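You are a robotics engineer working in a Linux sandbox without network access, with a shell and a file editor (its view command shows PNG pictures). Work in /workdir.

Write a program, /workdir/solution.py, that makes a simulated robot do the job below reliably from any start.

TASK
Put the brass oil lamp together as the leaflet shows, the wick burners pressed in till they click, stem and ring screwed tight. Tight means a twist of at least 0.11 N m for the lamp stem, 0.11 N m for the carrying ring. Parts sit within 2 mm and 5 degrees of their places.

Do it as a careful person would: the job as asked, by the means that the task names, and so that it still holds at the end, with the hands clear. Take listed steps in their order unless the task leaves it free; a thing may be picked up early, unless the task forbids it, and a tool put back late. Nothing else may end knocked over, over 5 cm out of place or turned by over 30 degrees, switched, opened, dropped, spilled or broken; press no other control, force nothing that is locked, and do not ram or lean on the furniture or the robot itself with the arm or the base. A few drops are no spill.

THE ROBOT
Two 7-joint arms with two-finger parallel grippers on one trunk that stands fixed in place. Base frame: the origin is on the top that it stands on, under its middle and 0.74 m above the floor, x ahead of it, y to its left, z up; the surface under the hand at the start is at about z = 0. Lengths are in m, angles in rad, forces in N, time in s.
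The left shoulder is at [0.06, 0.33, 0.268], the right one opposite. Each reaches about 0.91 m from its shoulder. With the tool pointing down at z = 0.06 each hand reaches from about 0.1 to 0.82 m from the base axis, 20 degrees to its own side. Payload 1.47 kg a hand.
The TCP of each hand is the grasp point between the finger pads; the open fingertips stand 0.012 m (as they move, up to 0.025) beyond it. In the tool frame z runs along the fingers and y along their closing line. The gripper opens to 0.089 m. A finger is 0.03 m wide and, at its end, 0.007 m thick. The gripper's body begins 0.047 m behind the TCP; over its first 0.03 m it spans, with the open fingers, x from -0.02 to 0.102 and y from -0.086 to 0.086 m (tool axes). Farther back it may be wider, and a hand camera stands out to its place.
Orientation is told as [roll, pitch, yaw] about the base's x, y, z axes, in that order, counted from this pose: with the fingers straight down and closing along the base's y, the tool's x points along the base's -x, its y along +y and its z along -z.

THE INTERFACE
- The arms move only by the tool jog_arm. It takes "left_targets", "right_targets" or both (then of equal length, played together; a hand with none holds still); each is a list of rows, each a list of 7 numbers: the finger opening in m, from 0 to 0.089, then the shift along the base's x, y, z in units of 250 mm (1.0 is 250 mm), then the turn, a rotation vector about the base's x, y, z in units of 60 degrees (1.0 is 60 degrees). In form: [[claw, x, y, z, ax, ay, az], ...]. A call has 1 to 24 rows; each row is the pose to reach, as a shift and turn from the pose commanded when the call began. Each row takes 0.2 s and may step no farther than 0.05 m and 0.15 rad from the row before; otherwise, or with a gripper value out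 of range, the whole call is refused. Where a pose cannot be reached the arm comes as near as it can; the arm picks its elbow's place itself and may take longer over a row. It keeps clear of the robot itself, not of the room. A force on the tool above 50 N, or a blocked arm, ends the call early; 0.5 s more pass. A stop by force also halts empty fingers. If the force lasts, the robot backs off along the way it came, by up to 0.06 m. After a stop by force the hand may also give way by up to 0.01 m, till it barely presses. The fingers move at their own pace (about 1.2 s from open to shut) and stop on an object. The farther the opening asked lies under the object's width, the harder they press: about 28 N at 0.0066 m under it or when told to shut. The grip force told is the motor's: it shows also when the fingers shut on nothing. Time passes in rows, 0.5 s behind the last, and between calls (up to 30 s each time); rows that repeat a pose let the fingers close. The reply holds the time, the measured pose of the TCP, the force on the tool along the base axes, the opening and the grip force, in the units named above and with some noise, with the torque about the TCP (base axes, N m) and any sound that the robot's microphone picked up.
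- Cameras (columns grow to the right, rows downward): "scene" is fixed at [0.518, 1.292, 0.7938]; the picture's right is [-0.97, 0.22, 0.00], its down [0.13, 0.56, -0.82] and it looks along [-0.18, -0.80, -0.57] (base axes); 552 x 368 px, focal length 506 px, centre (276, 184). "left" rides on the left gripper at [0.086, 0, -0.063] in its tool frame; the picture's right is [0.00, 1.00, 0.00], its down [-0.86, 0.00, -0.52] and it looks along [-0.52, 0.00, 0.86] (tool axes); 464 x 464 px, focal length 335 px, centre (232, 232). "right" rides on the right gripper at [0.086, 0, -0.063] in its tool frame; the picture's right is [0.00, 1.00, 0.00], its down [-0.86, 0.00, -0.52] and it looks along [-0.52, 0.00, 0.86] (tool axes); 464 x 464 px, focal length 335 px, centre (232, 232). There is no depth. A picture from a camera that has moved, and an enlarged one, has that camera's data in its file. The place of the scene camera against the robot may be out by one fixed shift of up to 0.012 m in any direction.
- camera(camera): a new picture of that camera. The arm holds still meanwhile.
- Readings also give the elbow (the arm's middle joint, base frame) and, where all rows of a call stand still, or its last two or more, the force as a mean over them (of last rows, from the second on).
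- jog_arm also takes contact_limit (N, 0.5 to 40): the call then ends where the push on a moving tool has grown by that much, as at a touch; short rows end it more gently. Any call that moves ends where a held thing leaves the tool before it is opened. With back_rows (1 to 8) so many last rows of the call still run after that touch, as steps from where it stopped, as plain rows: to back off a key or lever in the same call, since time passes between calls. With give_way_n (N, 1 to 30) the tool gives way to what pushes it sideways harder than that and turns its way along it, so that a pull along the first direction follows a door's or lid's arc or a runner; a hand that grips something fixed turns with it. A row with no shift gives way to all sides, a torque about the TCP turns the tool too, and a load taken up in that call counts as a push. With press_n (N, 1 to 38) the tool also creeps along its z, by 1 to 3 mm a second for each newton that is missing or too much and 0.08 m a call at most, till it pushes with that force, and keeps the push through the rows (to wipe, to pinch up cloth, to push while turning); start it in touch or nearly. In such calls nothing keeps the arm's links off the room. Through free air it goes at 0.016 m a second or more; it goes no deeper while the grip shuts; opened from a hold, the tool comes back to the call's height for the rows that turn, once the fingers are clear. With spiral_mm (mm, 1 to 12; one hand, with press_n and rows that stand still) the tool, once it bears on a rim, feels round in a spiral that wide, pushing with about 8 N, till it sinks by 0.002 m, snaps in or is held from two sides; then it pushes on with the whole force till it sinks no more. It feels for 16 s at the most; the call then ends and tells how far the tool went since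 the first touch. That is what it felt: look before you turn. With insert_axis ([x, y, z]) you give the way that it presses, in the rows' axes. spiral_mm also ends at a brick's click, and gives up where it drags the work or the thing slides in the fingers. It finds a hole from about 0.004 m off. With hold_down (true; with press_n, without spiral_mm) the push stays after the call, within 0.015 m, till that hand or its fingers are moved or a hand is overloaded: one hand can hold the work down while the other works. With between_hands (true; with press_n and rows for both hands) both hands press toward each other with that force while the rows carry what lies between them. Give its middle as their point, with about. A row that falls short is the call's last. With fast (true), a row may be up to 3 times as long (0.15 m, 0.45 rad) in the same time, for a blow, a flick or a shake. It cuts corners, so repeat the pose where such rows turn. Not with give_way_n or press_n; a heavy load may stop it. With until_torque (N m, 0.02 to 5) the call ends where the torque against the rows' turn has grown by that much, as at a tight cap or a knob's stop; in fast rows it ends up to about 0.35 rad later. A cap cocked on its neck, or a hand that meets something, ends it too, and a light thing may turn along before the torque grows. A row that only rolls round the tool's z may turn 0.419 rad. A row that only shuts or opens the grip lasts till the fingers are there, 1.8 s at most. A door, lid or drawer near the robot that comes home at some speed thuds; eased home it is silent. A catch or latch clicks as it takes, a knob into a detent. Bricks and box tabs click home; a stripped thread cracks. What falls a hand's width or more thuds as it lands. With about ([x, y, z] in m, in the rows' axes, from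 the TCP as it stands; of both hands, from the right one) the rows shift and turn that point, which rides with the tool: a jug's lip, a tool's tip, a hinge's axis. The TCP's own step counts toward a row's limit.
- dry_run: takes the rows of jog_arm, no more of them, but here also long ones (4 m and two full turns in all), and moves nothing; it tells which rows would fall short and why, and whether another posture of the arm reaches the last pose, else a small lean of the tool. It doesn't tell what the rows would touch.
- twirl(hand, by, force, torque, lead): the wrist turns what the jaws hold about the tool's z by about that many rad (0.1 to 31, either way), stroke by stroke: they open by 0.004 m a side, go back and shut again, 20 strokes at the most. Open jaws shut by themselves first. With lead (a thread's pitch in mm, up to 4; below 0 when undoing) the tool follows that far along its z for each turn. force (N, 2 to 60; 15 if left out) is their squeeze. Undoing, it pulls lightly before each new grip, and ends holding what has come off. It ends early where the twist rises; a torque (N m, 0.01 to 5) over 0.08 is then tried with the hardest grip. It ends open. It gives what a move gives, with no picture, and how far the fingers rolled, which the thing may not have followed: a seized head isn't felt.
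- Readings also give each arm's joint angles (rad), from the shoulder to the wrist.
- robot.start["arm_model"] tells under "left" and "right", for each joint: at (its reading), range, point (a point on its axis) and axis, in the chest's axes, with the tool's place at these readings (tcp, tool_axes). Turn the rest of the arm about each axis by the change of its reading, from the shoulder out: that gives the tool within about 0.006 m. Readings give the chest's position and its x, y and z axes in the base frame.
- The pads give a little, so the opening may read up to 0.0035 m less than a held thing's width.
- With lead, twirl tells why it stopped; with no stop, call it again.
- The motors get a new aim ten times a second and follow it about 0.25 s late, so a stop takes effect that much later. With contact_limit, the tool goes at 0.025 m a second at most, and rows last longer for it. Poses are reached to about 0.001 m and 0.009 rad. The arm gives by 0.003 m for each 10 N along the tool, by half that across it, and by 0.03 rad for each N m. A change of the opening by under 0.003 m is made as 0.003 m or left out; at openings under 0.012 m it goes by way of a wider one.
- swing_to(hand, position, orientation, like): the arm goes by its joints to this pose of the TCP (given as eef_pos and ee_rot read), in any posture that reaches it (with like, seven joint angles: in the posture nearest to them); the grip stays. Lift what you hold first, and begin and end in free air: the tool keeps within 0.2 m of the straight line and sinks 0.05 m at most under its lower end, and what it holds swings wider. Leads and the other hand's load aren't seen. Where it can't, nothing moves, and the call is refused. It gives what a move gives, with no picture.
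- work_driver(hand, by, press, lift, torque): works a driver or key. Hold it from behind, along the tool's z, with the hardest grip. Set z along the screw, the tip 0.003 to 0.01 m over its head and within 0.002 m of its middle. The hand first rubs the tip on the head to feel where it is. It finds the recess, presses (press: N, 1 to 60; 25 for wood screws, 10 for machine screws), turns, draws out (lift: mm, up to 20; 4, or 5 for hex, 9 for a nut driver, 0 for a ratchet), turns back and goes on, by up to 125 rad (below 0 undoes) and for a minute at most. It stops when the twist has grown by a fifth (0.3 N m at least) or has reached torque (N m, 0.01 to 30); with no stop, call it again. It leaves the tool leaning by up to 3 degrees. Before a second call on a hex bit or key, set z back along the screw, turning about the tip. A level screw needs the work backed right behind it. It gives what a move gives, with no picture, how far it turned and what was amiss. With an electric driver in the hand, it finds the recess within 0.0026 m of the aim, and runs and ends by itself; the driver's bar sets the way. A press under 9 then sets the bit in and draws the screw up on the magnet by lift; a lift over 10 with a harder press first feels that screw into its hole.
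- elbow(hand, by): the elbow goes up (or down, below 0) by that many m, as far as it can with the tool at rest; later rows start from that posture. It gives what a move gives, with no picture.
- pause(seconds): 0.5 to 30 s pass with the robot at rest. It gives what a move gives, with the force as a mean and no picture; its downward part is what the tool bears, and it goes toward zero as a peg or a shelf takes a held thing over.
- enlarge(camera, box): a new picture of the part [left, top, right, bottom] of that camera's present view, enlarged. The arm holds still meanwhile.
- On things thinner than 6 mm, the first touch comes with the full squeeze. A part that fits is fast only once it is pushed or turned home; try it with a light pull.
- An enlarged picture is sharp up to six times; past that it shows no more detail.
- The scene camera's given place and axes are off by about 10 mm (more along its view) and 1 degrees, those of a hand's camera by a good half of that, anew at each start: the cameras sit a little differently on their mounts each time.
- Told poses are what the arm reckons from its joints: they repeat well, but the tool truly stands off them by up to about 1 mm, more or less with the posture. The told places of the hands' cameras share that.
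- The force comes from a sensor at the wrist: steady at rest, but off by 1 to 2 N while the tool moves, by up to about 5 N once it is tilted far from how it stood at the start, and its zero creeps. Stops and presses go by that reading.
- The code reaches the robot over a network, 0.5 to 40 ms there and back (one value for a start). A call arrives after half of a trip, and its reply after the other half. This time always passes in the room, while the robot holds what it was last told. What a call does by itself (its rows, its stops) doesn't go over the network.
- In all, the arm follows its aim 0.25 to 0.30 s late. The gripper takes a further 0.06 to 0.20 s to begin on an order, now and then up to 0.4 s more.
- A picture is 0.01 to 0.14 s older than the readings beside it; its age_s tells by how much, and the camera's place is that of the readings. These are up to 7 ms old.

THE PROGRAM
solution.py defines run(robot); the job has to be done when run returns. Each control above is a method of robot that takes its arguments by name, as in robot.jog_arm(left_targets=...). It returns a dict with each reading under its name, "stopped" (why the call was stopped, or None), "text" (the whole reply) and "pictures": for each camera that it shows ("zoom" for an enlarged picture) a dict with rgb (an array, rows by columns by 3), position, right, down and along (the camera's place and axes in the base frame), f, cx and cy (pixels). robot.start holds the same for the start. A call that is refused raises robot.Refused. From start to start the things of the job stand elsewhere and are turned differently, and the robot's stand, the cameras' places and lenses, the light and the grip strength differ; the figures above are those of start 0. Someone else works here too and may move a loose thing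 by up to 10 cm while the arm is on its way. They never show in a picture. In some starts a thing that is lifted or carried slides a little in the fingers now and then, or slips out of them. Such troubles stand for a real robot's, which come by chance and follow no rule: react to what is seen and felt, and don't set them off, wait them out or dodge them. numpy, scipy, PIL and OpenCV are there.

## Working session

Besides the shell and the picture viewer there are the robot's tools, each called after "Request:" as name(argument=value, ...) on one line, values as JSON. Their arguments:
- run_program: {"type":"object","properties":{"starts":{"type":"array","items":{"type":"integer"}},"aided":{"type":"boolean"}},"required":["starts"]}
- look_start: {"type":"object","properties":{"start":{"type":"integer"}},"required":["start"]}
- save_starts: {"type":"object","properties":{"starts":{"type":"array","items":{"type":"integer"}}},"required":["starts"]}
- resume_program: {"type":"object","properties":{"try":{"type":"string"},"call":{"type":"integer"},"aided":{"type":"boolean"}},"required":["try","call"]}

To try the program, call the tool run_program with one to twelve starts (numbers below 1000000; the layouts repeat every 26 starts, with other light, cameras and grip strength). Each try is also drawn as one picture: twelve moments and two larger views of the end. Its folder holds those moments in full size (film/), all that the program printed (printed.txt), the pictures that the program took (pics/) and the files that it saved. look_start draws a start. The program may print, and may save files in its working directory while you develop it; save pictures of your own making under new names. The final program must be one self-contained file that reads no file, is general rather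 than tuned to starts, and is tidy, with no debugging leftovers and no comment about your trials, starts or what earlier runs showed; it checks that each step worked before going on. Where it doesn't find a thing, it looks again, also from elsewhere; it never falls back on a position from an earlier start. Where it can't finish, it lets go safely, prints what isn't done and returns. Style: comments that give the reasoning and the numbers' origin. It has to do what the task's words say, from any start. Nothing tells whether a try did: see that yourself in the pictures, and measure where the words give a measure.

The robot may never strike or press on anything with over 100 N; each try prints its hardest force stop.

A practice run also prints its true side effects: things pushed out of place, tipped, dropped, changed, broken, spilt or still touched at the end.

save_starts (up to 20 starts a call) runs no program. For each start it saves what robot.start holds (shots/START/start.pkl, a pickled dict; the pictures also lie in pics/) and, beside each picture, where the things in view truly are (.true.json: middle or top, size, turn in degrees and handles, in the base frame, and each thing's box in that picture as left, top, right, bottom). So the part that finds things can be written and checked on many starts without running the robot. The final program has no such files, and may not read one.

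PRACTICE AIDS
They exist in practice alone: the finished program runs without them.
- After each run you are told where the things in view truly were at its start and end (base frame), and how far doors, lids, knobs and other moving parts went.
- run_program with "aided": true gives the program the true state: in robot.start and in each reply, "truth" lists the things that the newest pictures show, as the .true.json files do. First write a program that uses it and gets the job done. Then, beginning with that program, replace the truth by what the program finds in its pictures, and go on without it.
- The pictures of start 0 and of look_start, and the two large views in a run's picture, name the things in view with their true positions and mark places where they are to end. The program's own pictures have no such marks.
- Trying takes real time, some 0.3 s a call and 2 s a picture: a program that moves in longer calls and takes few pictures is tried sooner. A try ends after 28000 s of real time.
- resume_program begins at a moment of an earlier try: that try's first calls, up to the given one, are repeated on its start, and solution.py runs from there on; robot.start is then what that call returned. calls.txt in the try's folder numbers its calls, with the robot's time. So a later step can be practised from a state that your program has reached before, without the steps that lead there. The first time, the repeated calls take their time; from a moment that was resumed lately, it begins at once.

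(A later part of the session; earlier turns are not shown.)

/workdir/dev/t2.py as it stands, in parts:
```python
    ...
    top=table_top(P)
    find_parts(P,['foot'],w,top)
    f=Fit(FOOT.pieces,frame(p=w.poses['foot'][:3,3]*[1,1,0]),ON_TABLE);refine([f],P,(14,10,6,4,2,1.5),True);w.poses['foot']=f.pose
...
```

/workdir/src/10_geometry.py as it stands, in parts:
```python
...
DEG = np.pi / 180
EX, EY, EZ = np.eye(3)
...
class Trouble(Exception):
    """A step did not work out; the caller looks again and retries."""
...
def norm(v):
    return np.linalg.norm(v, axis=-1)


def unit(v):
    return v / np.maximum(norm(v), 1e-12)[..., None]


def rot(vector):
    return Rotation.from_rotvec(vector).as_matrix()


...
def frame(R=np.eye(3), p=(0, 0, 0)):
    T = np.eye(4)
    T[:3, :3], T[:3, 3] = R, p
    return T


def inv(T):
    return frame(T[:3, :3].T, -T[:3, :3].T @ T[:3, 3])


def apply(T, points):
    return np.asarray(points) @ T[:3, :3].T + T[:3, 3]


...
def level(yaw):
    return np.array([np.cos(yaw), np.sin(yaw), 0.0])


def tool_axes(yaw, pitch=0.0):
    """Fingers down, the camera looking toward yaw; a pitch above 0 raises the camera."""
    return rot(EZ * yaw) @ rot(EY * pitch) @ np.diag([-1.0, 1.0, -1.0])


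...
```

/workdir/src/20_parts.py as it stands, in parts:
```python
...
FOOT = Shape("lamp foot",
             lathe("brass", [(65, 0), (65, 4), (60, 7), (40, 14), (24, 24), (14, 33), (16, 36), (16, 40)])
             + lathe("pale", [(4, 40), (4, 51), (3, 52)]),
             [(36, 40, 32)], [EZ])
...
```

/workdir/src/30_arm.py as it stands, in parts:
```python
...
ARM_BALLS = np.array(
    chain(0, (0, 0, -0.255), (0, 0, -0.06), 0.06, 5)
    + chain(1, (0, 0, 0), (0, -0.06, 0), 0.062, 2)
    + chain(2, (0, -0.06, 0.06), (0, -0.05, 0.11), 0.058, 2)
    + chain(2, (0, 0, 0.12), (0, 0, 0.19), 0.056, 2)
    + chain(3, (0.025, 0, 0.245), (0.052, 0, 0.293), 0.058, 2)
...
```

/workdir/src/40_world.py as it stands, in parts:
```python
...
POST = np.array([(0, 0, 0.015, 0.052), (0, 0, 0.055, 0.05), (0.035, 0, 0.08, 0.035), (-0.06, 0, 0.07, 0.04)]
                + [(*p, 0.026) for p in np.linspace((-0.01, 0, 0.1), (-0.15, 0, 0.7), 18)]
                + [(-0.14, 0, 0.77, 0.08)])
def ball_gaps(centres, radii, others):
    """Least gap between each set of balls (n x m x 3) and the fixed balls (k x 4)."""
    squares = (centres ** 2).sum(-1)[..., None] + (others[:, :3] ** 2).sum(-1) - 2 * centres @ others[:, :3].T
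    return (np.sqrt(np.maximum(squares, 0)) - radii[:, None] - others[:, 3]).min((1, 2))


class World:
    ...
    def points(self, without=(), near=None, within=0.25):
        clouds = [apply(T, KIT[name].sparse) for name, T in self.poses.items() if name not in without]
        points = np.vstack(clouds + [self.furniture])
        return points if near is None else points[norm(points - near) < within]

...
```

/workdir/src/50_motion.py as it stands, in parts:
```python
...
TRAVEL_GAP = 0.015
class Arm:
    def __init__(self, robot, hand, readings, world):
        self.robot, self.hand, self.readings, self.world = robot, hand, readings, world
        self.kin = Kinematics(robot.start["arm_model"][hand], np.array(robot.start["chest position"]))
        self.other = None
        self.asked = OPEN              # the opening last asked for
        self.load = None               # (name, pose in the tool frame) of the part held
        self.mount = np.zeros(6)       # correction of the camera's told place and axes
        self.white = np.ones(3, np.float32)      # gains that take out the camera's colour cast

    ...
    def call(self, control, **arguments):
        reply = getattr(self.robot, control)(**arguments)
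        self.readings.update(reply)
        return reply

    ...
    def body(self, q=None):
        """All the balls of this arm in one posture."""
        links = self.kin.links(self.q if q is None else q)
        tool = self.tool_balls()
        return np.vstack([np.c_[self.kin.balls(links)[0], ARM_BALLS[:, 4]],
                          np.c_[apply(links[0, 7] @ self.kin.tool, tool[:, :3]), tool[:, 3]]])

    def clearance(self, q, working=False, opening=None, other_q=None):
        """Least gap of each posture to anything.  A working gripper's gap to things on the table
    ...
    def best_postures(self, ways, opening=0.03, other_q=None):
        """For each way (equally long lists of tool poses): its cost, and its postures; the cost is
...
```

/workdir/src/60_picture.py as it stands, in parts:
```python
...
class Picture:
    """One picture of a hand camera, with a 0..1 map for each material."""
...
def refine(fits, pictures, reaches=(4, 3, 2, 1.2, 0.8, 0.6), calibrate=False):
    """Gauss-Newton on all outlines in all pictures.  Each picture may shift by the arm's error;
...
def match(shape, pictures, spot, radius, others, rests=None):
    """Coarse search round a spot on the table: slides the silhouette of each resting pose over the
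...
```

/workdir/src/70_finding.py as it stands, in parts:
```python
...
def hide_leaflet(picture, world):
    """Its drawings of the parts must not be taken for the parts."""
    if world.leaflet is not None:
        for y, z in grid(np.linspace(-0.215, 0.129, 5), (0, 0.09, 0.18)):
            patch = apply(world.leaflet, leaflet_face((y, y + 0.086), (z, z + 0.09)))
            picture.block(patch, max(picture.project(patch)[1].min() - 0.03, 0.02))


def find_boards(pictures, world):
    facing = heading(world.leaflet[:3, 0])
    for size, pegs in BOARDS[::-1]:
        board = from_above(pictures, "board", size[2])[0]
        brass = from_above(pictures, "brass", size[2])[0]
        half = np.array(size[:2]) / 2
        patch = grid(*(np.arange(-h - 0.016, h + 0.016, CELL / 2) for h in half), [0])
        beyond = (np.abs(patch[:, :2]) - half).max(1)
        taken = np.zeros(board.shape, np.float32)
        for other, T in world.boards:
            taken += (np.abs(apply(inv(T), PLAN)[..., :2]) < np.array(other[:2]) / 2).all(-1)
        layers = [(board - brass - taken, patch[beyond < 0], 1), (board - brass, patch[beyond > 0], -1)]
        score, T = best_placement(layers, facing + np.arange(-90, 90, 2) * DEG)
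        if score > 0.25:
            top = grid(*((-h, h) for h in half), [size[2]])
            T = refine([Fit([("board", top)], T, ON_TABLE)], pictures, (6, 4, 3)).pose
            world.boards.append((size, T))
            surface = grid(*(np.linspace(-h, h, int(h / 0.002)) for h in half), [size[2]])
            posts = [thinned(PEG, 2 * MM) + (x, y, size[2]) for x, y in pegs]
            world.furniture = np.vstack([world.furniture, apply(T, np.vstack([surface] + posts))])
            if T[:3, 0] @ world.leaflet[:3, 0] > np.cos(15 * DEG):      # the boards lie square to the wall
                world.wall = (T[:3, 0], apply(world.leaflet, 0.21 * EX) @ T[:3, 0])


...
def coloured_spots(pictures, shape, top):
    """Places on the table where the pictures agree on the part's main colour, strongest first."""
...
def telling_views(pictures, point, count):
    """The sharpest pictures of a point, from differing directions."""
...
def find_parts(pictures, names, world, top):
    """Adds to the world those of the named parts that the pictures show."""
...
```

```bash
cd /workdir; cat > src/75_looking.py <<'E'
# ---------------------------------------------------------------- taking pictures

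CAMERA_AT = np.array([0.086, 0, -0.063])       # in the tool frame
CAMERA_SLANT = np.arctan2(0.52, 0.86)


def snap(arm, points=None):
    """A picture with the hand's camera, enlarged to the given points if there are any."""
    if points is not None:
        local = apply(inv(arm.pose @ arm.camera @ frame(rot(arm.mount[3:]), arm.mount[:3])), points)
        uv = np.clip(arm.size / 2 + arm.f * local[:, :2] / np.maximum(local[:, 2:], 0.02), 0, arm.size)
        half = np.clip(0.56 * np.ptp(uv, axis=0).max() + 14, arm.size / 11, arm.size / 2)
        centre = np.clip((uv.min(0) + uv.max(0)) / 2, half, arm.size - half)
        box = np.r_[centre - half, centre + half].round().clip(0, arm.size)
        data = arm.call("enlarge", camera=arm.hand, box=box.tolist())["pictures"]["zoom"]
    else:
        data = arm.call("camera", camera=arm.hand)["pictures"][arm.hand]
    picture = Picture(data, arm)
    hide_leaflet(picture, arm.world)
    return picture


def viewing_pose(point, yaw, slant, distance):
    """The tool pose that shows the point a little above the picture's middle, clear of the fingers;
    slant is the angle of the line of sight from straight down."""
    R = tool_axes(yaw, CAMERA_SLANT - slant - 8 * DEG)
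    eye = point - distance * (np.sin(slant) * level(yaw) - np.cos(slant) * EZ)
    return frame(R, eye - R @ CAMERA_AT)


def viewing_postures(arm, point, distance, earlier=(), slants=(12, 32), other_q=None):
    """(cost, posture) for looking at a point from another side than the earlier eyes did, best first."""
    poses = [viewing_pose(point, yaw * DEG, slant * DEG, d)
             for yaw in range(0, 360, 30) for slant in slants for d in (distance, distance + 0.1)]
    costs, q = arm.best_postures([[T] for T in poses], arm.width, other_q)
    things = arm.world.points(near=point, within=0.4)
    things = things[norm(things - point) > 0.07]
    ranked = []
    for T, cost, posture in zip(poses, costs, q[:, 0]):
        if np.isfinite(cost) and arm.clearance(posture, other_q=other_q)[0] > TRAVEL_GAP:
            eye = apply(T, CAMERA_AT)
            ray = np.linspace(point, eye, 25)[2:]
            robot = np.vstack([POST, arm.body(posture)[:len(ARM_BALLS)], arm.other.body(other_q)])
            hidden = ball_gaps(ray[None], np.zeros(len(ray)), np.vstack([robot, np.c_[things, 0 * things[:, 0]]]))[0] < 0.015
            apart = min([norm(unit(eye - point) - unit(e - point)) for e in earlier] + [0.7])
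            ranked.append((cost + 3 * hidden + 6 * (0.7 - apart) + 6 * norm(eye - point) + 0.12 * norm(posture - arm.q), posture))
    return sorted(ranked, key=lambda r: r[0])


E
python3 - <<'E'
s=open('src/50_motion.py').read()
s=s.replace("""        self.mount = np""","""        first = robot.start["pictures"][hand]
        self.camera = inv(self.pose) @ frame(np.c_[first["right"], first["down"], first["along"]], first["position"])
        self.f, self.size = first["f"], len(first["rgb"])
        self.mount = np""")
open('src/50_motion.py','w').write(s)
s=open('src/70_finding.py').read()
s+='''def calibrate_on_foot(pictures, world, top):
    """The foot is large enough to be found while the cameras' mounts are still 10 mm off."""
    guesses = [match(FOOT, views, spot, 0.045, [])[0] for spot in coloured_spots(pictures, FOOT, top)[:30]
               if (views := telling_views(pictures, spot, 3))]
    score, T = max(guesses, key=lambda g: g[0], default=(0, None))
    if score < 0.4:
        raise Trouble("the lamp foot was not found")
    fit = Fit(FOOT.pieces, frame(p=np.r_[T[:2, 3], 0]), ON_TABLE)
    world.poses["foot"] = refine([fit], pictures, (16, 12, 8, 5, 3, 2, 1.5), calibrate=True).pose


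'''
open('src/70_finding.py','w').write(s)
s=open('dev/t2.py').read()
a=s.index("    find_parts(P,['foot']");b=s.index("    find_boards")
open('dev/t2.py','w').write(s[:a]+"    calibrate_on_foot(P,w,top)\n"+s[b:])
E
export OMP_NUM_THREADS=1 OPENBLAS_NUM_THREADS=1; python3 dev/t2.py runs/008_start{0,3,8} > /tmp/a & python3 dev/t2.py runs/008_start{9,19,24} >/tmp/b; wait; cat /tmp/a /tmp/b
```

```text
runs/008_start0 leaflet [-4.01 -0.73] 0 7
[(array([174.77,  47.38]), np.float64(-45.0)), (array([512.22, 392.99]), np.float64(-45.0))] 17
[stem 16 q0.89 1s][font 16 q0.42 2s][font 16 q0.90 9s][ield 15 q0.73 3s][ lid 14 q1.00 0s][ring 13 q0.81 4s][bead 1 q0.87 0s][rner 16 q0.61 4s][rner 16 q0.71 3s][rner 16 q0.47 4s][rner 16 q0.43 1s]
foot q1.00 e0.5 t0/0; stem q0.79 e3.0 t0/0; font q0.87 e22.8 t33/34; shield q0.80 e2.7 t88/90; lid q0.97 e2.6 t0/0; ring q0.79 e3.8 t96/95; bead q0.84 e3.4 t2/0; burner 1 q0.58 e593.2 t83/90; burner 2 q0.68 e4.5 t88/90; 53 [array([ -6.96,  -0.8 , -11.34,   0.34,   0.65,  -0.28]), array([ 3.95, -1.72,  5.23,  0.02, -0.28,  0.21])]
runs/008_start3 leaflet [-4.29 -4.57] 2 5
[(array([174.24,  46.74]), np.float64(-45.2)), (array([510.74, 390.47]), np.float64(-45.1))] 12
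[stem 16 q0.90 1s][font 16 q0.33 4s][font 16 q0.84 15s][ield 16 q0.00 5s][ield 16 q0.82 12s][ lid 16 q0.95 0s][ring 16 q0.77 4s][bead 1 q0.76 0s][rner 16 q0.61 4s][rner 16 q0.40 5s][rner 16 q0.51 1s][rner 16 q0.40 5s][rner 16 q0.51 1s]
foot q0.99 e0.2 t0/0; stem q0.86 e3.6 t0/0; font q0.88 e22.3 t34/34; shield q0.82 e2.2 t6/6; lid q0.95 e2.5 t1/0; ring q0.73 e2.8 t94/95; bead q0.79 e3.4 t1/0; burner 1 q0.59 e145.2 t96/90; 71 [array([-4.31, -4.75, -1.08, -0.03,  0.41, -0.24]), array([ 4.94, -7.8 ,  4.15,  0.09,  0.6 , -0.15])]
runs/008_start8 leaflet [-0.63  2.05] 1 5
[(array([ 289.1 , -344.86]), np.float64(-0.0)), (array([285.35, 138.56]), np.float64(0.0))] 10
[stem 16 q0.88 1s][font 16 q0.91 2s][ield 16 q0.71 4s][ lid 16 q0.98 0s][ring 16 q0.89 5s][bead 3 q0.81 0s][rner 16 q0.83 4s][rner 16 q0.76 4s][rner 16 q0.50 4s][rner 16 q0.45 1s]
foot q0.99 e0.4 t0/0; stem q0.82 e3.5 t0/0; font q0.93 e3.5 t1/0; shield q0.70 e3.2 t87/90; lid q0.99 e2.2 t22/20; ring q0.89 e3.1 t96/95; bead q0.83 e3.8 t1/0; burner 1 q0.76 e3.8 t92/90; burner 2 q0.74 e4.0 t85/90; 37 [array([-3.28,  1.38,  5.62, -0.02,  0.12, -0.14]), array([ 3.32, -7.71,  0.34,  0.13, -0.21,  0.22])]
runs/008_start9 leaflet [-6.63  2.95] 359 6
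[(array([287.99, -43.78]), np.float64(-0.1)), (array([284.41, 437.  ]), np.float64(0.0))] 14
[stem 16 q0.78 1s][font 16 q0.93 4s][ield 14 q0.78 5s][ lid 13 q0.80 1s][ring 12 q0.82 6s][bead 3 q0.84 0s][rner 16 q0.53 5s][rner 16 q0.50 1s][rner 16 q0.53 6s][rner 16 q0.50 1s][rner 16 q0.53 6s][rner 16 q0.50 1s]
foot q0.99 e2.0 t0/0; stem q0.79 e4.2 t0/0; font q0.91 e4.8 t3/3; shield q0.77 e4.3 t72/73; lid q0.89 e3.7 t30/26; ring q0.79 e4.7 t95/95; bead q0.79 e5.0 t3/0; 55 [array([-2.38, -3.65, 11.49, -0.24,  0.78,  0.64]), array([-5.24, -2.9 , -4.06, -0.31, -0.4 ,  1.25])]
runs/008_start19 leaflet [4.57 9.29] 1 6
[(array([169.27,  43.16]), np.float64(-45.0)), (array([511.82, 392.5 ]), np.float64(-44.9))] 12
[stem 16 q0.91 1s][font 16 q0.89 2s][ield 14 q0.82 4s][ lid 13 q1.00 0s][ring 12 q0.54 4s][ring 12 q0.00 2s][bead 3 q0.84 0s][rner 16 q0.65 4s][rner 16 q0.47 4s][rner 16 q0.43 1s][rner 16 q0.47 4s][rner 16 q0.43 1s]
foot q0.99 e0.7 t0/0; stem q0.81 e3.2 t0/0; font q0.88 e24.7 t6/6; shield q0.84 e2.1 t88/90; lid q1.00 e2.5 t1/0; bead q0.84 e3.4 t0/0; burner 1 q0.62 e4.8 t89/90; 42 [array([-8.82,  0.46,  3.24,  0.26, -0.32,  0.41]), array([ 9.23, -4.45,  7.58,  0.51, -0.12,  0.81])]
runs/008_start24 leaflet [-2.76  4.76] 1 6
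[(array([174.58,  47.77]), np.float64(-45.0)), (array([510.28, 390.8 ]), np.float64(-45.0))] 14
[stem 16 q0.85 1s][font 16 q0.94 2s][ield 12 q0.80 3s][ lid 11 q1.00 0s][ring 10 q0.00 2s][ring 10 q0.00 1s][bead 2 q0.65 0s][rner 16 q0.52 3s][rner 16 q0.47 1s][rner 16 q0.52 4s][rner 16 q0.47 1s][rner 16 q0.52 3s][rner 16 q0.47 1s]
foot q1.00 e0.2 t0/0; stem q0.85 e3.7 t0/0; font q0.91 e24.2 t4/4; shield q0.82 e3.0 t69/71; lid q1.00 e2.3 t1/0; bead q0.65 e3.8 t1/0; 39 [array([ 3.69, -0.03,  0.7 , -0.38, -0.13,  0.32]), array([-6.03,  2.86, -0.41,  0.88, -0.2 , -0.11])]
```

```bash
cd /workdir && ls . src dev runs && wc -l src/*.py && cat src/10_geometry.py src/20_parts.py
```

```text
.:
__pycache__
build.sh
dev
montage.py
pics
runs
shots
solution.py
src
start0
tools_dump.py

dev:
arm_overlay.py
carve.py
e1.py
e2.py
e3.py
expbase.py
log.py
off.py
t1.py
t2.py

runs:
003_start23
004_start23
005_start23
006_start23
007_start23
008_start0
008_start19
008_start24
008_start3
008_start8
008_start9

src:
10_geometry.py
20_parts.py
30_arm.py
40_world.py
50_motion.py
60_picture.py
70_finding.py
75_looking.py
  117 src/10_geometry.py
  106 src/20_parts.py
  161 src/30_arm.py
   46 src/40_world.py
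  202 src/50_motion.py
  269 src/60_picture.py
  188 src/70_finding.py
   49 src/75_looking.py
 1138 total
"""Assembles the brass oil lamp in the leaflet's order.

stem (screwed) - bead - font - three burners (pressed) - lid - shield - ring (screwed)

Every part has a solid model.  Its pose is found by fitting the model's outline to
pictures of the hand cameras; grips and arm postures are then searched against a
map of everything seen.  Poses are 4x4 matrices in the base frame, lengths are in m.
"""
import itertools

import cv2
import numpy as np
from scipy import ndimage
from scipy.optimize import least_squares
from scipy.spatial import cKDTree
from scipy.spatial.transform import Rotation

MM = 1e-3
DEG = np.pi / 180
EX, EY, EZ = np.eye(3)
HANDS = ("left", "right")


class Trouble(Exception):
    """A step did not work out; the caller looks again and retries."""


# ---------------------------------------------------------------- geometry

def norm(v):
    return np.linalg.norm(v, axis=-1)


def unit(v):
    return v / np.maximum(norm(v), 1e-12)[..., None]


def rot(vector):
    return Rotation.from_rotvec(vector).as_matrix()


def rotvec(R):
    return Rotation.from_matrix(R).as_rotvec()


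def frame(R=np.eye(3), p=(0, 0, 0)):
    T = np.eye(4)
    T[:3, :3], T[:3, 3] = R, p
    return T


def inv(T):
    return frame(T[:3, :3].T, -T[:3, :3].T @ T[:3, 3])


def apply(T, points):
    return np.asarray(points) @ T[:3, :3].T + T[:3, 3]


def shifted(T, by):
    return frame(T[:3, :3], T[:3, 3] + by)


def turned(T, vector, about):
    R = rot(vector)
    return frame(R, about - R @ about) @ T


def gap(A, B):
    """Distance and angle between two poses."""
    return norm(A[:3, 3] - B[:3, 3]), norm(rotvec(B[:3, :3] @ A[:3, :3].T))


def between(A, B, share):
    turn = rotvec(B[:3, :3] @ A[:3, :3].T)
    return frame(rot(turn * share) @ A[:3, :3], A[:3, 3] + share * (B[:3, 3] - A[:3, 3]))


def least_turn(a, b):
    """Rotation vector that takes the unit vector a to b."""
    axis = np.cross(a, b)
    if norm(axis) < 1e-9:
        axis = np.cross(a, EX if abs(a[0]) < 0.9 else EY)
    return unit(axis) * np.arccos(np.clip(a @ b, -1, 1))


def lean(T):
    """Angle between a pose's z axis and the vertical."""
    return np.arccos(np.clip(T[2, 2], -1, 1))


def heading(v):
    return np.arctan2(v[1], v[0])


def wrap(angle, period=2 * np.pi):
    return (angle + period / 2) % period - period / 2


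def level(yaw):
    return np.array([np.cos(yaw), np.sin(yaw), 0.0])


def tool_axes(yaw, pitch=0.0):
    """Fingers down, the camera looking toward yaw; a pitch above 0 raises the camera."""
    return rot(EZ * yaw) @ rot(EY * pitch) @ np.diag([-1.0, 1.0, -1.0])


def thinned(points, cell):
    """One point for each grid cell."""
    return points[np.unique(np.floor(points / cell).astype(int), axis=0, return_index=True)[1]]


def grid(*axes):
    return np.stack(np.meshgrid(*axes, indexing="ij"), -1).reshape(-1, len(axes))


# ---------------------------------------------------------------- the kit
# Sizes in mm, measured from enlarged side and top views.  Each part's origin is the
# middle of its lower end on the lamp, with z up the stem.

def lathe(colour, profile, at=(0, 0), sides=48):
    """A turned shape from (radius, height) pairs, as convex slices."""
    a = np.arange(sides) * 2 * np.pi / sides
    rings = [np.c_[at[0] + r * np.cos(a), at[1] + r * np.sin(a), np.full(sides, z)] for r, z in profile]
    return slices(colour, rings)


def pipe(colour, path, radius, normal):
    """A round bar along a path that lies in the plane with the given normal."""
    path = np.array(path, float)
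    a = np.arange(16)[:, None] * np.pi / 8
    across = unit(np.cross(np.gradient(path, axis=0), normal))
    return slices(colour, [p + radius * (np.cos(a) * normal + np.sin(a) * c) for p, c in zip(path, across)])


def slices(colour, rings):
    return [(colour, np.vstack(pair) * MM) for pair in zip(rings, rings[1:])]


def skin(piece, step=1.5 * MM):
    """Points all over a slice: its wall and its two ends."""
    a, b = np.split(piece, 2)
    shares = np.linspace(0, 1, int(max(norm(a[1] - a[0]), norm(b[1] - b[0])) / step) + 2)
    a, b = (np.vstack([r + s * (np.roll(r, 1, 0) - r) for s in shares]) for r in (a, b))
    return np.vstack([np.linspace(p, q, int(norm(p - q).max() / step) + 2).reshape(-1, 3)
                      for p, q in ((a, b), (a, a.mean(0)), (b, b.mean(0)))])


class Shape:
    """grips: (from z, to z, width) of the stretches that the fingers may hold.
    rests: the directions of the part that can point up when it lies on a flat top.
    fold: it looks the same after 1/fold of a turn about z (0: after any turn)."""

    def __init__(self, name, pieces, grips, rests, fold=0):
        self.name, self.pieces, self.fold = name, pieces, fold
        self.grips = np.array(grips) * MM
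        self.rests = unit(np.array(rests, float))
        self.corners = np.vstack([points for _, points in pieces])
        self.cloud = thinned(np.vstack([skin(points) for _, points in pieces]), 1.5 * MM)
        self.sparse = thinned(self.cloud, 4 * MM)
        self.middle = EZ * self.corners[:, 2].max() / 2
        self.reach = norm(self.corners - self.middle).max()
        self.height = self.corners[:, 2].max()


CUP_RADIUS, CUP_TOP = 55 * MM, 39 * MM
CUPS = [CUP_RADIUS * level(a * DEG) + CUP_TOP * EZ for a in (270, 30, 150)]


def font_pieces():
    pieces = lathe("brass", [(9.5, 0), (9.5, 4), (19, 8), (26.5, 15), (29, 24), (27.5, 33), (23, 43), (23, 50)])
    for cup in CUPS:
        out = level(heading(cup))
        pieces += lathe("brass", [(6, 19), (8.5, 23), (8.5, 39)], cup[:2] / MM, 24)
        pieces += pipe("brass", [r * out + z * EZ for r, z in ((24, 18), (38, 16.5), (48, 18), (55, 22))],
                       5.4, np.cross(EZ, out))
    return pieces


def shield_pieces():
    a = np.arange(12) * np.pi / 6
    disc = [np.c_[31 * np.cos(a), np.full(12, y), 25 + 22 * np.sin(a)] for y in (30, 31.8)]
    strut = [np.array([(-3, y, 12.5), (3, y, 12.5), (3, y, 18.5), (-3, y, 18.5)]) for y in (8, 30)]
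    return slices("copper", disc) + slices("brass", strut) + lathe("brass", [(9, 0), (9, 26)])


def ring_pieces():
    a = np.arange(25) * np.pi / 12
    return (lathe("brass", [(8, 0), (8, 14), (5, 18)])
            + pipe("brass", np.c_[18 * np.sin(a), 0 * a, 36.5 - 18 * np.cos(a)], 4, EY))


FOOT = Shape("lamp foot",
             lathe("brass", [(65, 0), (65, 4), (60, 7), (40, 14), (24, 24), (14, 33), (16, 36), (16, 40)])
             + lathe("pale", [(4, 40), (4, 51), (3, 52)]),
             [(36, 40, 32)], [EZ])
STEM = Shape("lamp stem",
             lathe("brass", [(13.7, 0), (13.7, 2.5), (11.3, 5), (12.6, 8), (12.6, 30), (7.7, 39),
                             (11, 42), (11, 46), (4, 46), (4, 197)])
             + lathe("pale", [(3, 197), (3, 205), (2.2, 206)]),
             [(48, 196, 8), (8, 30, 25)], [EZ, (1, 0, -0.055)])
BEAD = Shape("glazed bead",
             lathe("blue", [(9, 0), (9, 2.5), (8, 5), (13, 10), (13, 22), (8, 27), (9, 29.5), (9, 32)]),
             [(10, 22, 26)], [EZ, EX])
FONT = Shape("oil font", font_pieces(), [(19, 31, 58)],
             [EZ, (0, -0.56, 0.83), -EZ, (0, -0.6, -0.8)], fold=3)
BURNER = Shape("wick burner",
               lathe("copper", [(3.2, 0), (4, 1), (4, 10), (7, 10), (7, 20), (4, 23)])
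               + lathe("pale", [(3, 23), (3, 30), (1.8, 33)]),
               [(10, 20, 14)], [EX, EZ])
LID = Shape("font lid",
            lathe("brass", [(19, 0), (19, 5), (24, 5), (24, 7), (8, 16.5), (8, 30)]),
            [(17, 30, 16)], [EZ, (0.82, 0, -0.57), -EZ])
SHIELD = Shape("light shield", shield_pieces(), [(0, 26, 18)],
               [-EY, (0, -0.08, 1), (0.82, 0.57, 0), (-0.82, 0.57, 0), (0, 0.47, -0.88)], fold=1)
RING = Shape("carrying ring", ring_pieces(), [(0, 14, 16)], [(0, 1, -0.09), EZ], fold=2)

# Shape and count of everything on the table, the most conspicuous first.
KIT = {"foot": FOOT, "stem": STEM, "font": FONT, "shield": SHIELD, "lid": LID, "ring": RING, "bead": BEAD,
       "burner 1": BURNER, "burner 2": BURNER, "burner 3": BURNER}
```

```bash
cd /workdir && cat src/30_arm.py src/40_world.py
```

```text
# ---------------------------------------------------------------- arm model

def chain(link, a, b, radius, count):
    return [(link, *point, radius) for point in np.linspace(a, b, count)]


# Balls that cover the links as they show in the scene pictures: (joints that move the
# ball, x, y, z from the shoulder with all readings at zero, radius).
ARM_BALLS = np.array(
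    chain(0, (0, 0, -0.255), (0, 0, -0.06), 0.06, 5)
    + chain(1, (0, 0, 0), (0, -0.06, 0), 0.062, 2)
    + chain(2, (0, -0.06, 0.06), (0, -0.05, 0.11), 0.058, 2)
    + chain(2, (0, 0, 0.12), (0, 0, 0.19), 0.056, 2)
    + chain(3, (0.025, 0, 0.245), (0.052, 0, 0.293), 0.058, 2)
    + chain(4, (0.052, 0.065, 0.293), (-0.025, 0.06, 0.38), 0.054, 3)
    + chain(4, (-0.025, 0.01, 0.41), (-0.025, 0, 0.47), 0.052, 2)
    + chain(5, (-0.025, 0.025, 0.51), (-0.025, 0.05, 0.635), 0.048, 4)
    + chain(6, (-0.025, 0, 0.635), (-0.1, 0, 0.66), 0.052, 3)
    + chain(6, (-0.101, 0, 0.71), (-0.101, 0, 0.71), 0.046, 1))


class Kinematics:
    """One arm's joints as screws, taken from the start's arm model."""

    def __init__(self, model, chest):
        points = np.array(model["point"] + [model["tcp"]]) + chest
        axes = unit(np.array(model["axis"] + model["tool_axes"]))
        for i, reading in enumerate(model["at"]):
            R = rot(-axes[i] * reading)
            points[i + 1:] = (points[i + 1:] - points[i]) @ R.T + points[i]
            axes[i + 1:] = axes[i + 1:] @ R.T
        self.points, self.axes = points, axes
        self.shoulder = points[0]
        self.tool = frame(rot(rotvec(axes[7:].T)), points[7])
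        self.low, self.high = np.array(model["range"]).T
        self.cross = [np.cross(np.eye(3), a) for a in axes[:7]]

    def links(self, q):
        """For n postures, the motion of each link from its zero pose: n x 8 x 4 x 4."""
        q = np.atleast_2d(q)
        out = np.tile(np.eye(4), (len(q), 8, 1, 1))
        step = out[:, 0].copy()
        for i, K in enumerate(self.cross):
            angle = q[:, i, None, None]
            R = np.eye(3) + np.sin(angle) * K + (1 - np.cos(angle)) * (K @ K)
            step[:, :3, :3], step[:, :3, 3] = R, self.points[i] - R @ self.points[i]
            out[:, i + 1] = out[:, i] @ step
        return out

    def tool_pose(self, q):
        return self.links(q)[:, 7] @ self.tool

    def balls(self, links):
        moves = links[:, ARM_BALLS[:, 0].astype(int)]
        at_zero = ARM_BALLS[:, 1:4] * [1, np.sign(self.shoulder[1]), 1] + self.shoulder
        return np.einsum("nbij,bj->nbi", moves[..., :3, :3], at_zero) + moves[..., :3, 3]

    def jacobian(self, links):
        """Tool speed for each joint's speed; turns are weighed with a 0.3 m lever."""
        R, p = links[:, :7, :3, :3], links[:, :7, :3, 3]
        axes = np.einsum("njab,jb->nja", R, self.axes[:7])
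        points = np.einsum("njab,jb->nja", R, self.points[:7]) + p
        tcp = (links[:, 7] @ self.tool)[:, None, :3, 3]
        return np.concatenate([np.cross(axes, tcp - points), 0.3 * axes], 2).transpose(0, 2, 1)

    def solve(self, goals, seeds, rounds=25):
        """Damped least squares from each seed to its goal: the postures, and which arrived."""
        q = np.atleast_2d(seeds).astype(float)
        goals = np.broadcast_to(goals, (len(q), 4, 4))
        busy = np.arange(len(q))
        for _ in range(rounds):
            links = self.links(q[busy])
            T, goal = links[:, 7] @ self.tool, goals[busy]
            error = np.c_[goal[:, :3, 3] - T[:, :3, 3],
                          0.3 * rotvec(goal[:, :3, :3] @ T[:, :3, :3].transpose(0, 2, 1))]
            far = norm(error) > 1e-4
            busy, error = busy[far], error[far]
            if not len(busy):
                break
            J = self.jacobian(links[far])
            damping = (1e-5 + 0.02 * norm(error) ** 2)[:, None, None] * np.eye(6)
            step = (J.transpose(0, 2, 1) @ np.linalg.solve(J @ J.transpose(0, 2, 1) + damping, error[..., None]))[..., 0]
            q[busy] += step / np.maximum(1, np.abs(step).max(1) / 0.7)[:, None]
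        arrived = np.ones(len(q), bool)
        arrived[busy] = False
        return q, arrived

    def postures(self, goals, extra):
        """Postures for each goal, from seeds with the elbow swung out by several amounts and
        the wrist either way round.  Gives the postures and the goal that each belongs to."""
        sense = self.axes[0, 2]
        spread = np.array([(swing, 0.2, -0.8 * swing, 1.7, roll, 1.1, 0)
                           for swing in (-1.4, -0.7, 0, 0.7, 1.4) for roll in (-1.3, 1.3)]
                          + [(swing, -0.6, -0.5 * swing, 2.4, 0, 1.3, 0) for swing in (-1, 1)])
        seeds = np.repeat(np.vstack([spread, extra])[None], len(goals), 0)
        for seed, goal in zip(seeds, goals):
            seed[:-1, 0] += sense * heading(apply(goal, [0, 0, -0.25]) - self.shoulder)
        owner = np.repeat(np.arange(len(goals)), seeds.shape[1])
        seeds, goals = seeds.reshape(-1, 7), np.array(goals)[owner]
        offset = self.tool_pose(seeds)[:, :3, :3].transpose(0, 2, 1) @ goals[:, :3, :3]
        seeds[:, 6] += sense * np.arctan2(offset[:, 1, 0] - offset[:, 0, 1], offset[:, 0, 0] + offset[:, 1, 1])
        q, arrived = self.solve(goals, seeds)
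        centre = (self.low + self.high) / 2
        q = wrap(q - centre) + centre
        keep = arrived & (self.slack(q) > 0.05)
        return q[keep], owner[keep]

    def slack(self, q):
        return np.minimum(q - self.low, self.high - q).min(-1)

    def strain(self, q):
        """0 for an easy posture; above 1 near a joint's end or a singularity."""
        least = np.linalg.svd(self.jacobian(self.links(q)), compute_uv=False)[:, -1]
        return np.maximum(0, 0.4 - self.slack(q)) / 0.3 + np.maximum(0, 0.09 - least) / 0.05


def fingertip(opening):
    """How far the fingertips stand beyond the TCP: they swing on 55 mm links, from 12 mm
    when open to 25 mm at most."""
    return np.sqrt(0.055 ** 2 - (opening / 2 - 0.009) ** 2) - 0.030


def hand_boxes(opening, shut_to=None):
    """The gripper as boxes (low corner, high corner) in the tool frame, measured from pictures
    taken by the other hand.  With shut_to they cover the fingers' way to that opening."""
    inner, half = (opening if shut_to is None else shut_to) / 2, opening / 2
    tip, short = max(fingertip(opening), fingertip(2 * inner)), fingertip(opening)
    finger = [[(-0.015, inner, short - 0.041), (0.015, half + 0.007, tip)],
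              [(-0.009, inner + 0.007, short - 0.041), (0.009, half + 0.015, tip - 0.009)],
              [(-0.014, inner + 0.003, short - 0.055), (0.014, half + 0.024, tip - 0.040)],
              [(-0.014, 0.008 + 0.4 * inner, -0.078), (0.014, min(half + 0.053, 0.087), tip - 0.053)]]
    other = [[(a[0], -b[1], a[2]), (b[0], -a[1], b[2])] for a, b in finger]
    body = [[(-0.024, -0.053, -0.080), (0.024, 0.053, -0.047)],
            [(-0.039, -0.053, -0.160), (0.039, 0.053, -0.080)],
            [(-0.057, -0.030, -0.121), (-0.030, 0.030, -0.081)],   # the box opposite the camera
            [(0.075, -0.014, -0.100), (0.112, 0.014, -0.064)],     # the camera
            [(0.035, -0.006, -0.135), (0.080, 0.006, -0.090)]]     # its bracket
    return np.array(finger + other + body)


def box_corners(box):
    return np.array(list(itertools.product(*box.T)))


def box_distance(boxes, points):
    """Least distance of the points from the boxes; below 0 inside."""
    if not len(points):
        return 1.0
    out = np.maximum(boxes[:, None, 0] - points, points - boxes[:, None, 1])
    return (norm(np.maximum(out, 0)) + np.minimum(out.max(-1), 0)).min()


def hand_balls(opening):
    """A coarser cover of the gripper, for travel: (x, y, z, radius) in the tool frame."""
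    half = opening / 2
    fingers = [(0, s * y, z, r) for s in (-1, 1) for y, z, r in
               ((half + 0.004, 0.008, 0.021), (half + 0.01, -0.02, 0.02), (half + 0.027, -0.05, 0.024))]
    body = [(0, y, z, r) for y in (-0.022, 0.022) for z, r in ((-0.075, 0.038), (-0.125, 0.044))]
    return np.array(fingers + body + [(-0.035, 0, -0.1, 0.036), (0.094, 0, -0.082, 0.024), (0.06, 0, -0.11, 0.02)])


# ---------------------------------------------------------------- what stands in the way

# The camera post between the arms, as balls (x, y, z, radius) fitted to the scene pictures.
POST = np.array([(0, 0, 0.015, 0.052), (0, 0, 0.055, 0.05), (0.035, 0, 0.08, 0.035), (-0.06, 0, 0.07, 0.04)]
                + [(*p, 0.026) for p in np.linspace((-0.01, 0, 0.1), (-0.15, 0, 0.7), 18)]
                + [(-0.14, 0, 0.77, 0.08)])


def ball_gaps(centres, radii, others):
    """Least gap between each set of balls (n x m x 3) and the fixed balls (k x 4)."""
    squares = (centres ** 2).sum(-1)[..., None] + (others[:, :3] ** 2).sum(-1) - 2 * centres @ others[:, :3].T
    return (np.sqrt(np.maximum(squares, 0)) - radii[:, None] - others[:, 3]).min((1, 2))


class World:
    """Where the parts and the furniture were last seen."""

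    def __init__(self):
        self.poses = {}                        # parts that are not in a hand
        self.furniture = np.zeros((0, 3))      # points on the leaflet and the boards
        self.leaflet = None
        self.boards = []
        self.wall = (EX, 0.62)                 # (normal, distance), until the leaflet is seen
        self._tree = (None, None)

    def points(self, without=(), near=None, within=0.25):
        clouds = [apply(T, KIT[name].sparse) for name, T in self.poses.items() if name not in without]
        points = np.vstack(clouds + [self.furniture])
        return points if near is None else points[norm(points - near) < within]

    def distance(self, centres, radii):
        """Least gap between each set of balls and the parts, furniture, table and wall."""
        key = (len(self.furniture), [(name, T.tobytes()) for name, T in self.poses.items()])
        if key != self._tree[0]:
            self._tree = (key, cKDTree(thinned(np.vstack([self.points(), -EZ]), 0.007)))
        things = self._tree[1].query(centres, distance_upper_bound=0.11)[0]
        flats = np.minimum(centres[..., 2], self.wall[1] - centres @ self.wall[0])
        return (np.minimum(things, flats) - radii).min(1)

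    def hand_gap(self, tool, boxes, points):
        """Finer than distance(), for work close to things: the gripper's gap to the points."""
        local = apply(inv(tool), points)
        close = ((local > boxes[:, 0].min(0) - 0.012) & (local < boxes[:, 1].max(0) + 0.012)).all(1)
        return min(box_distance(boxes, local[close]), 0.012)
```

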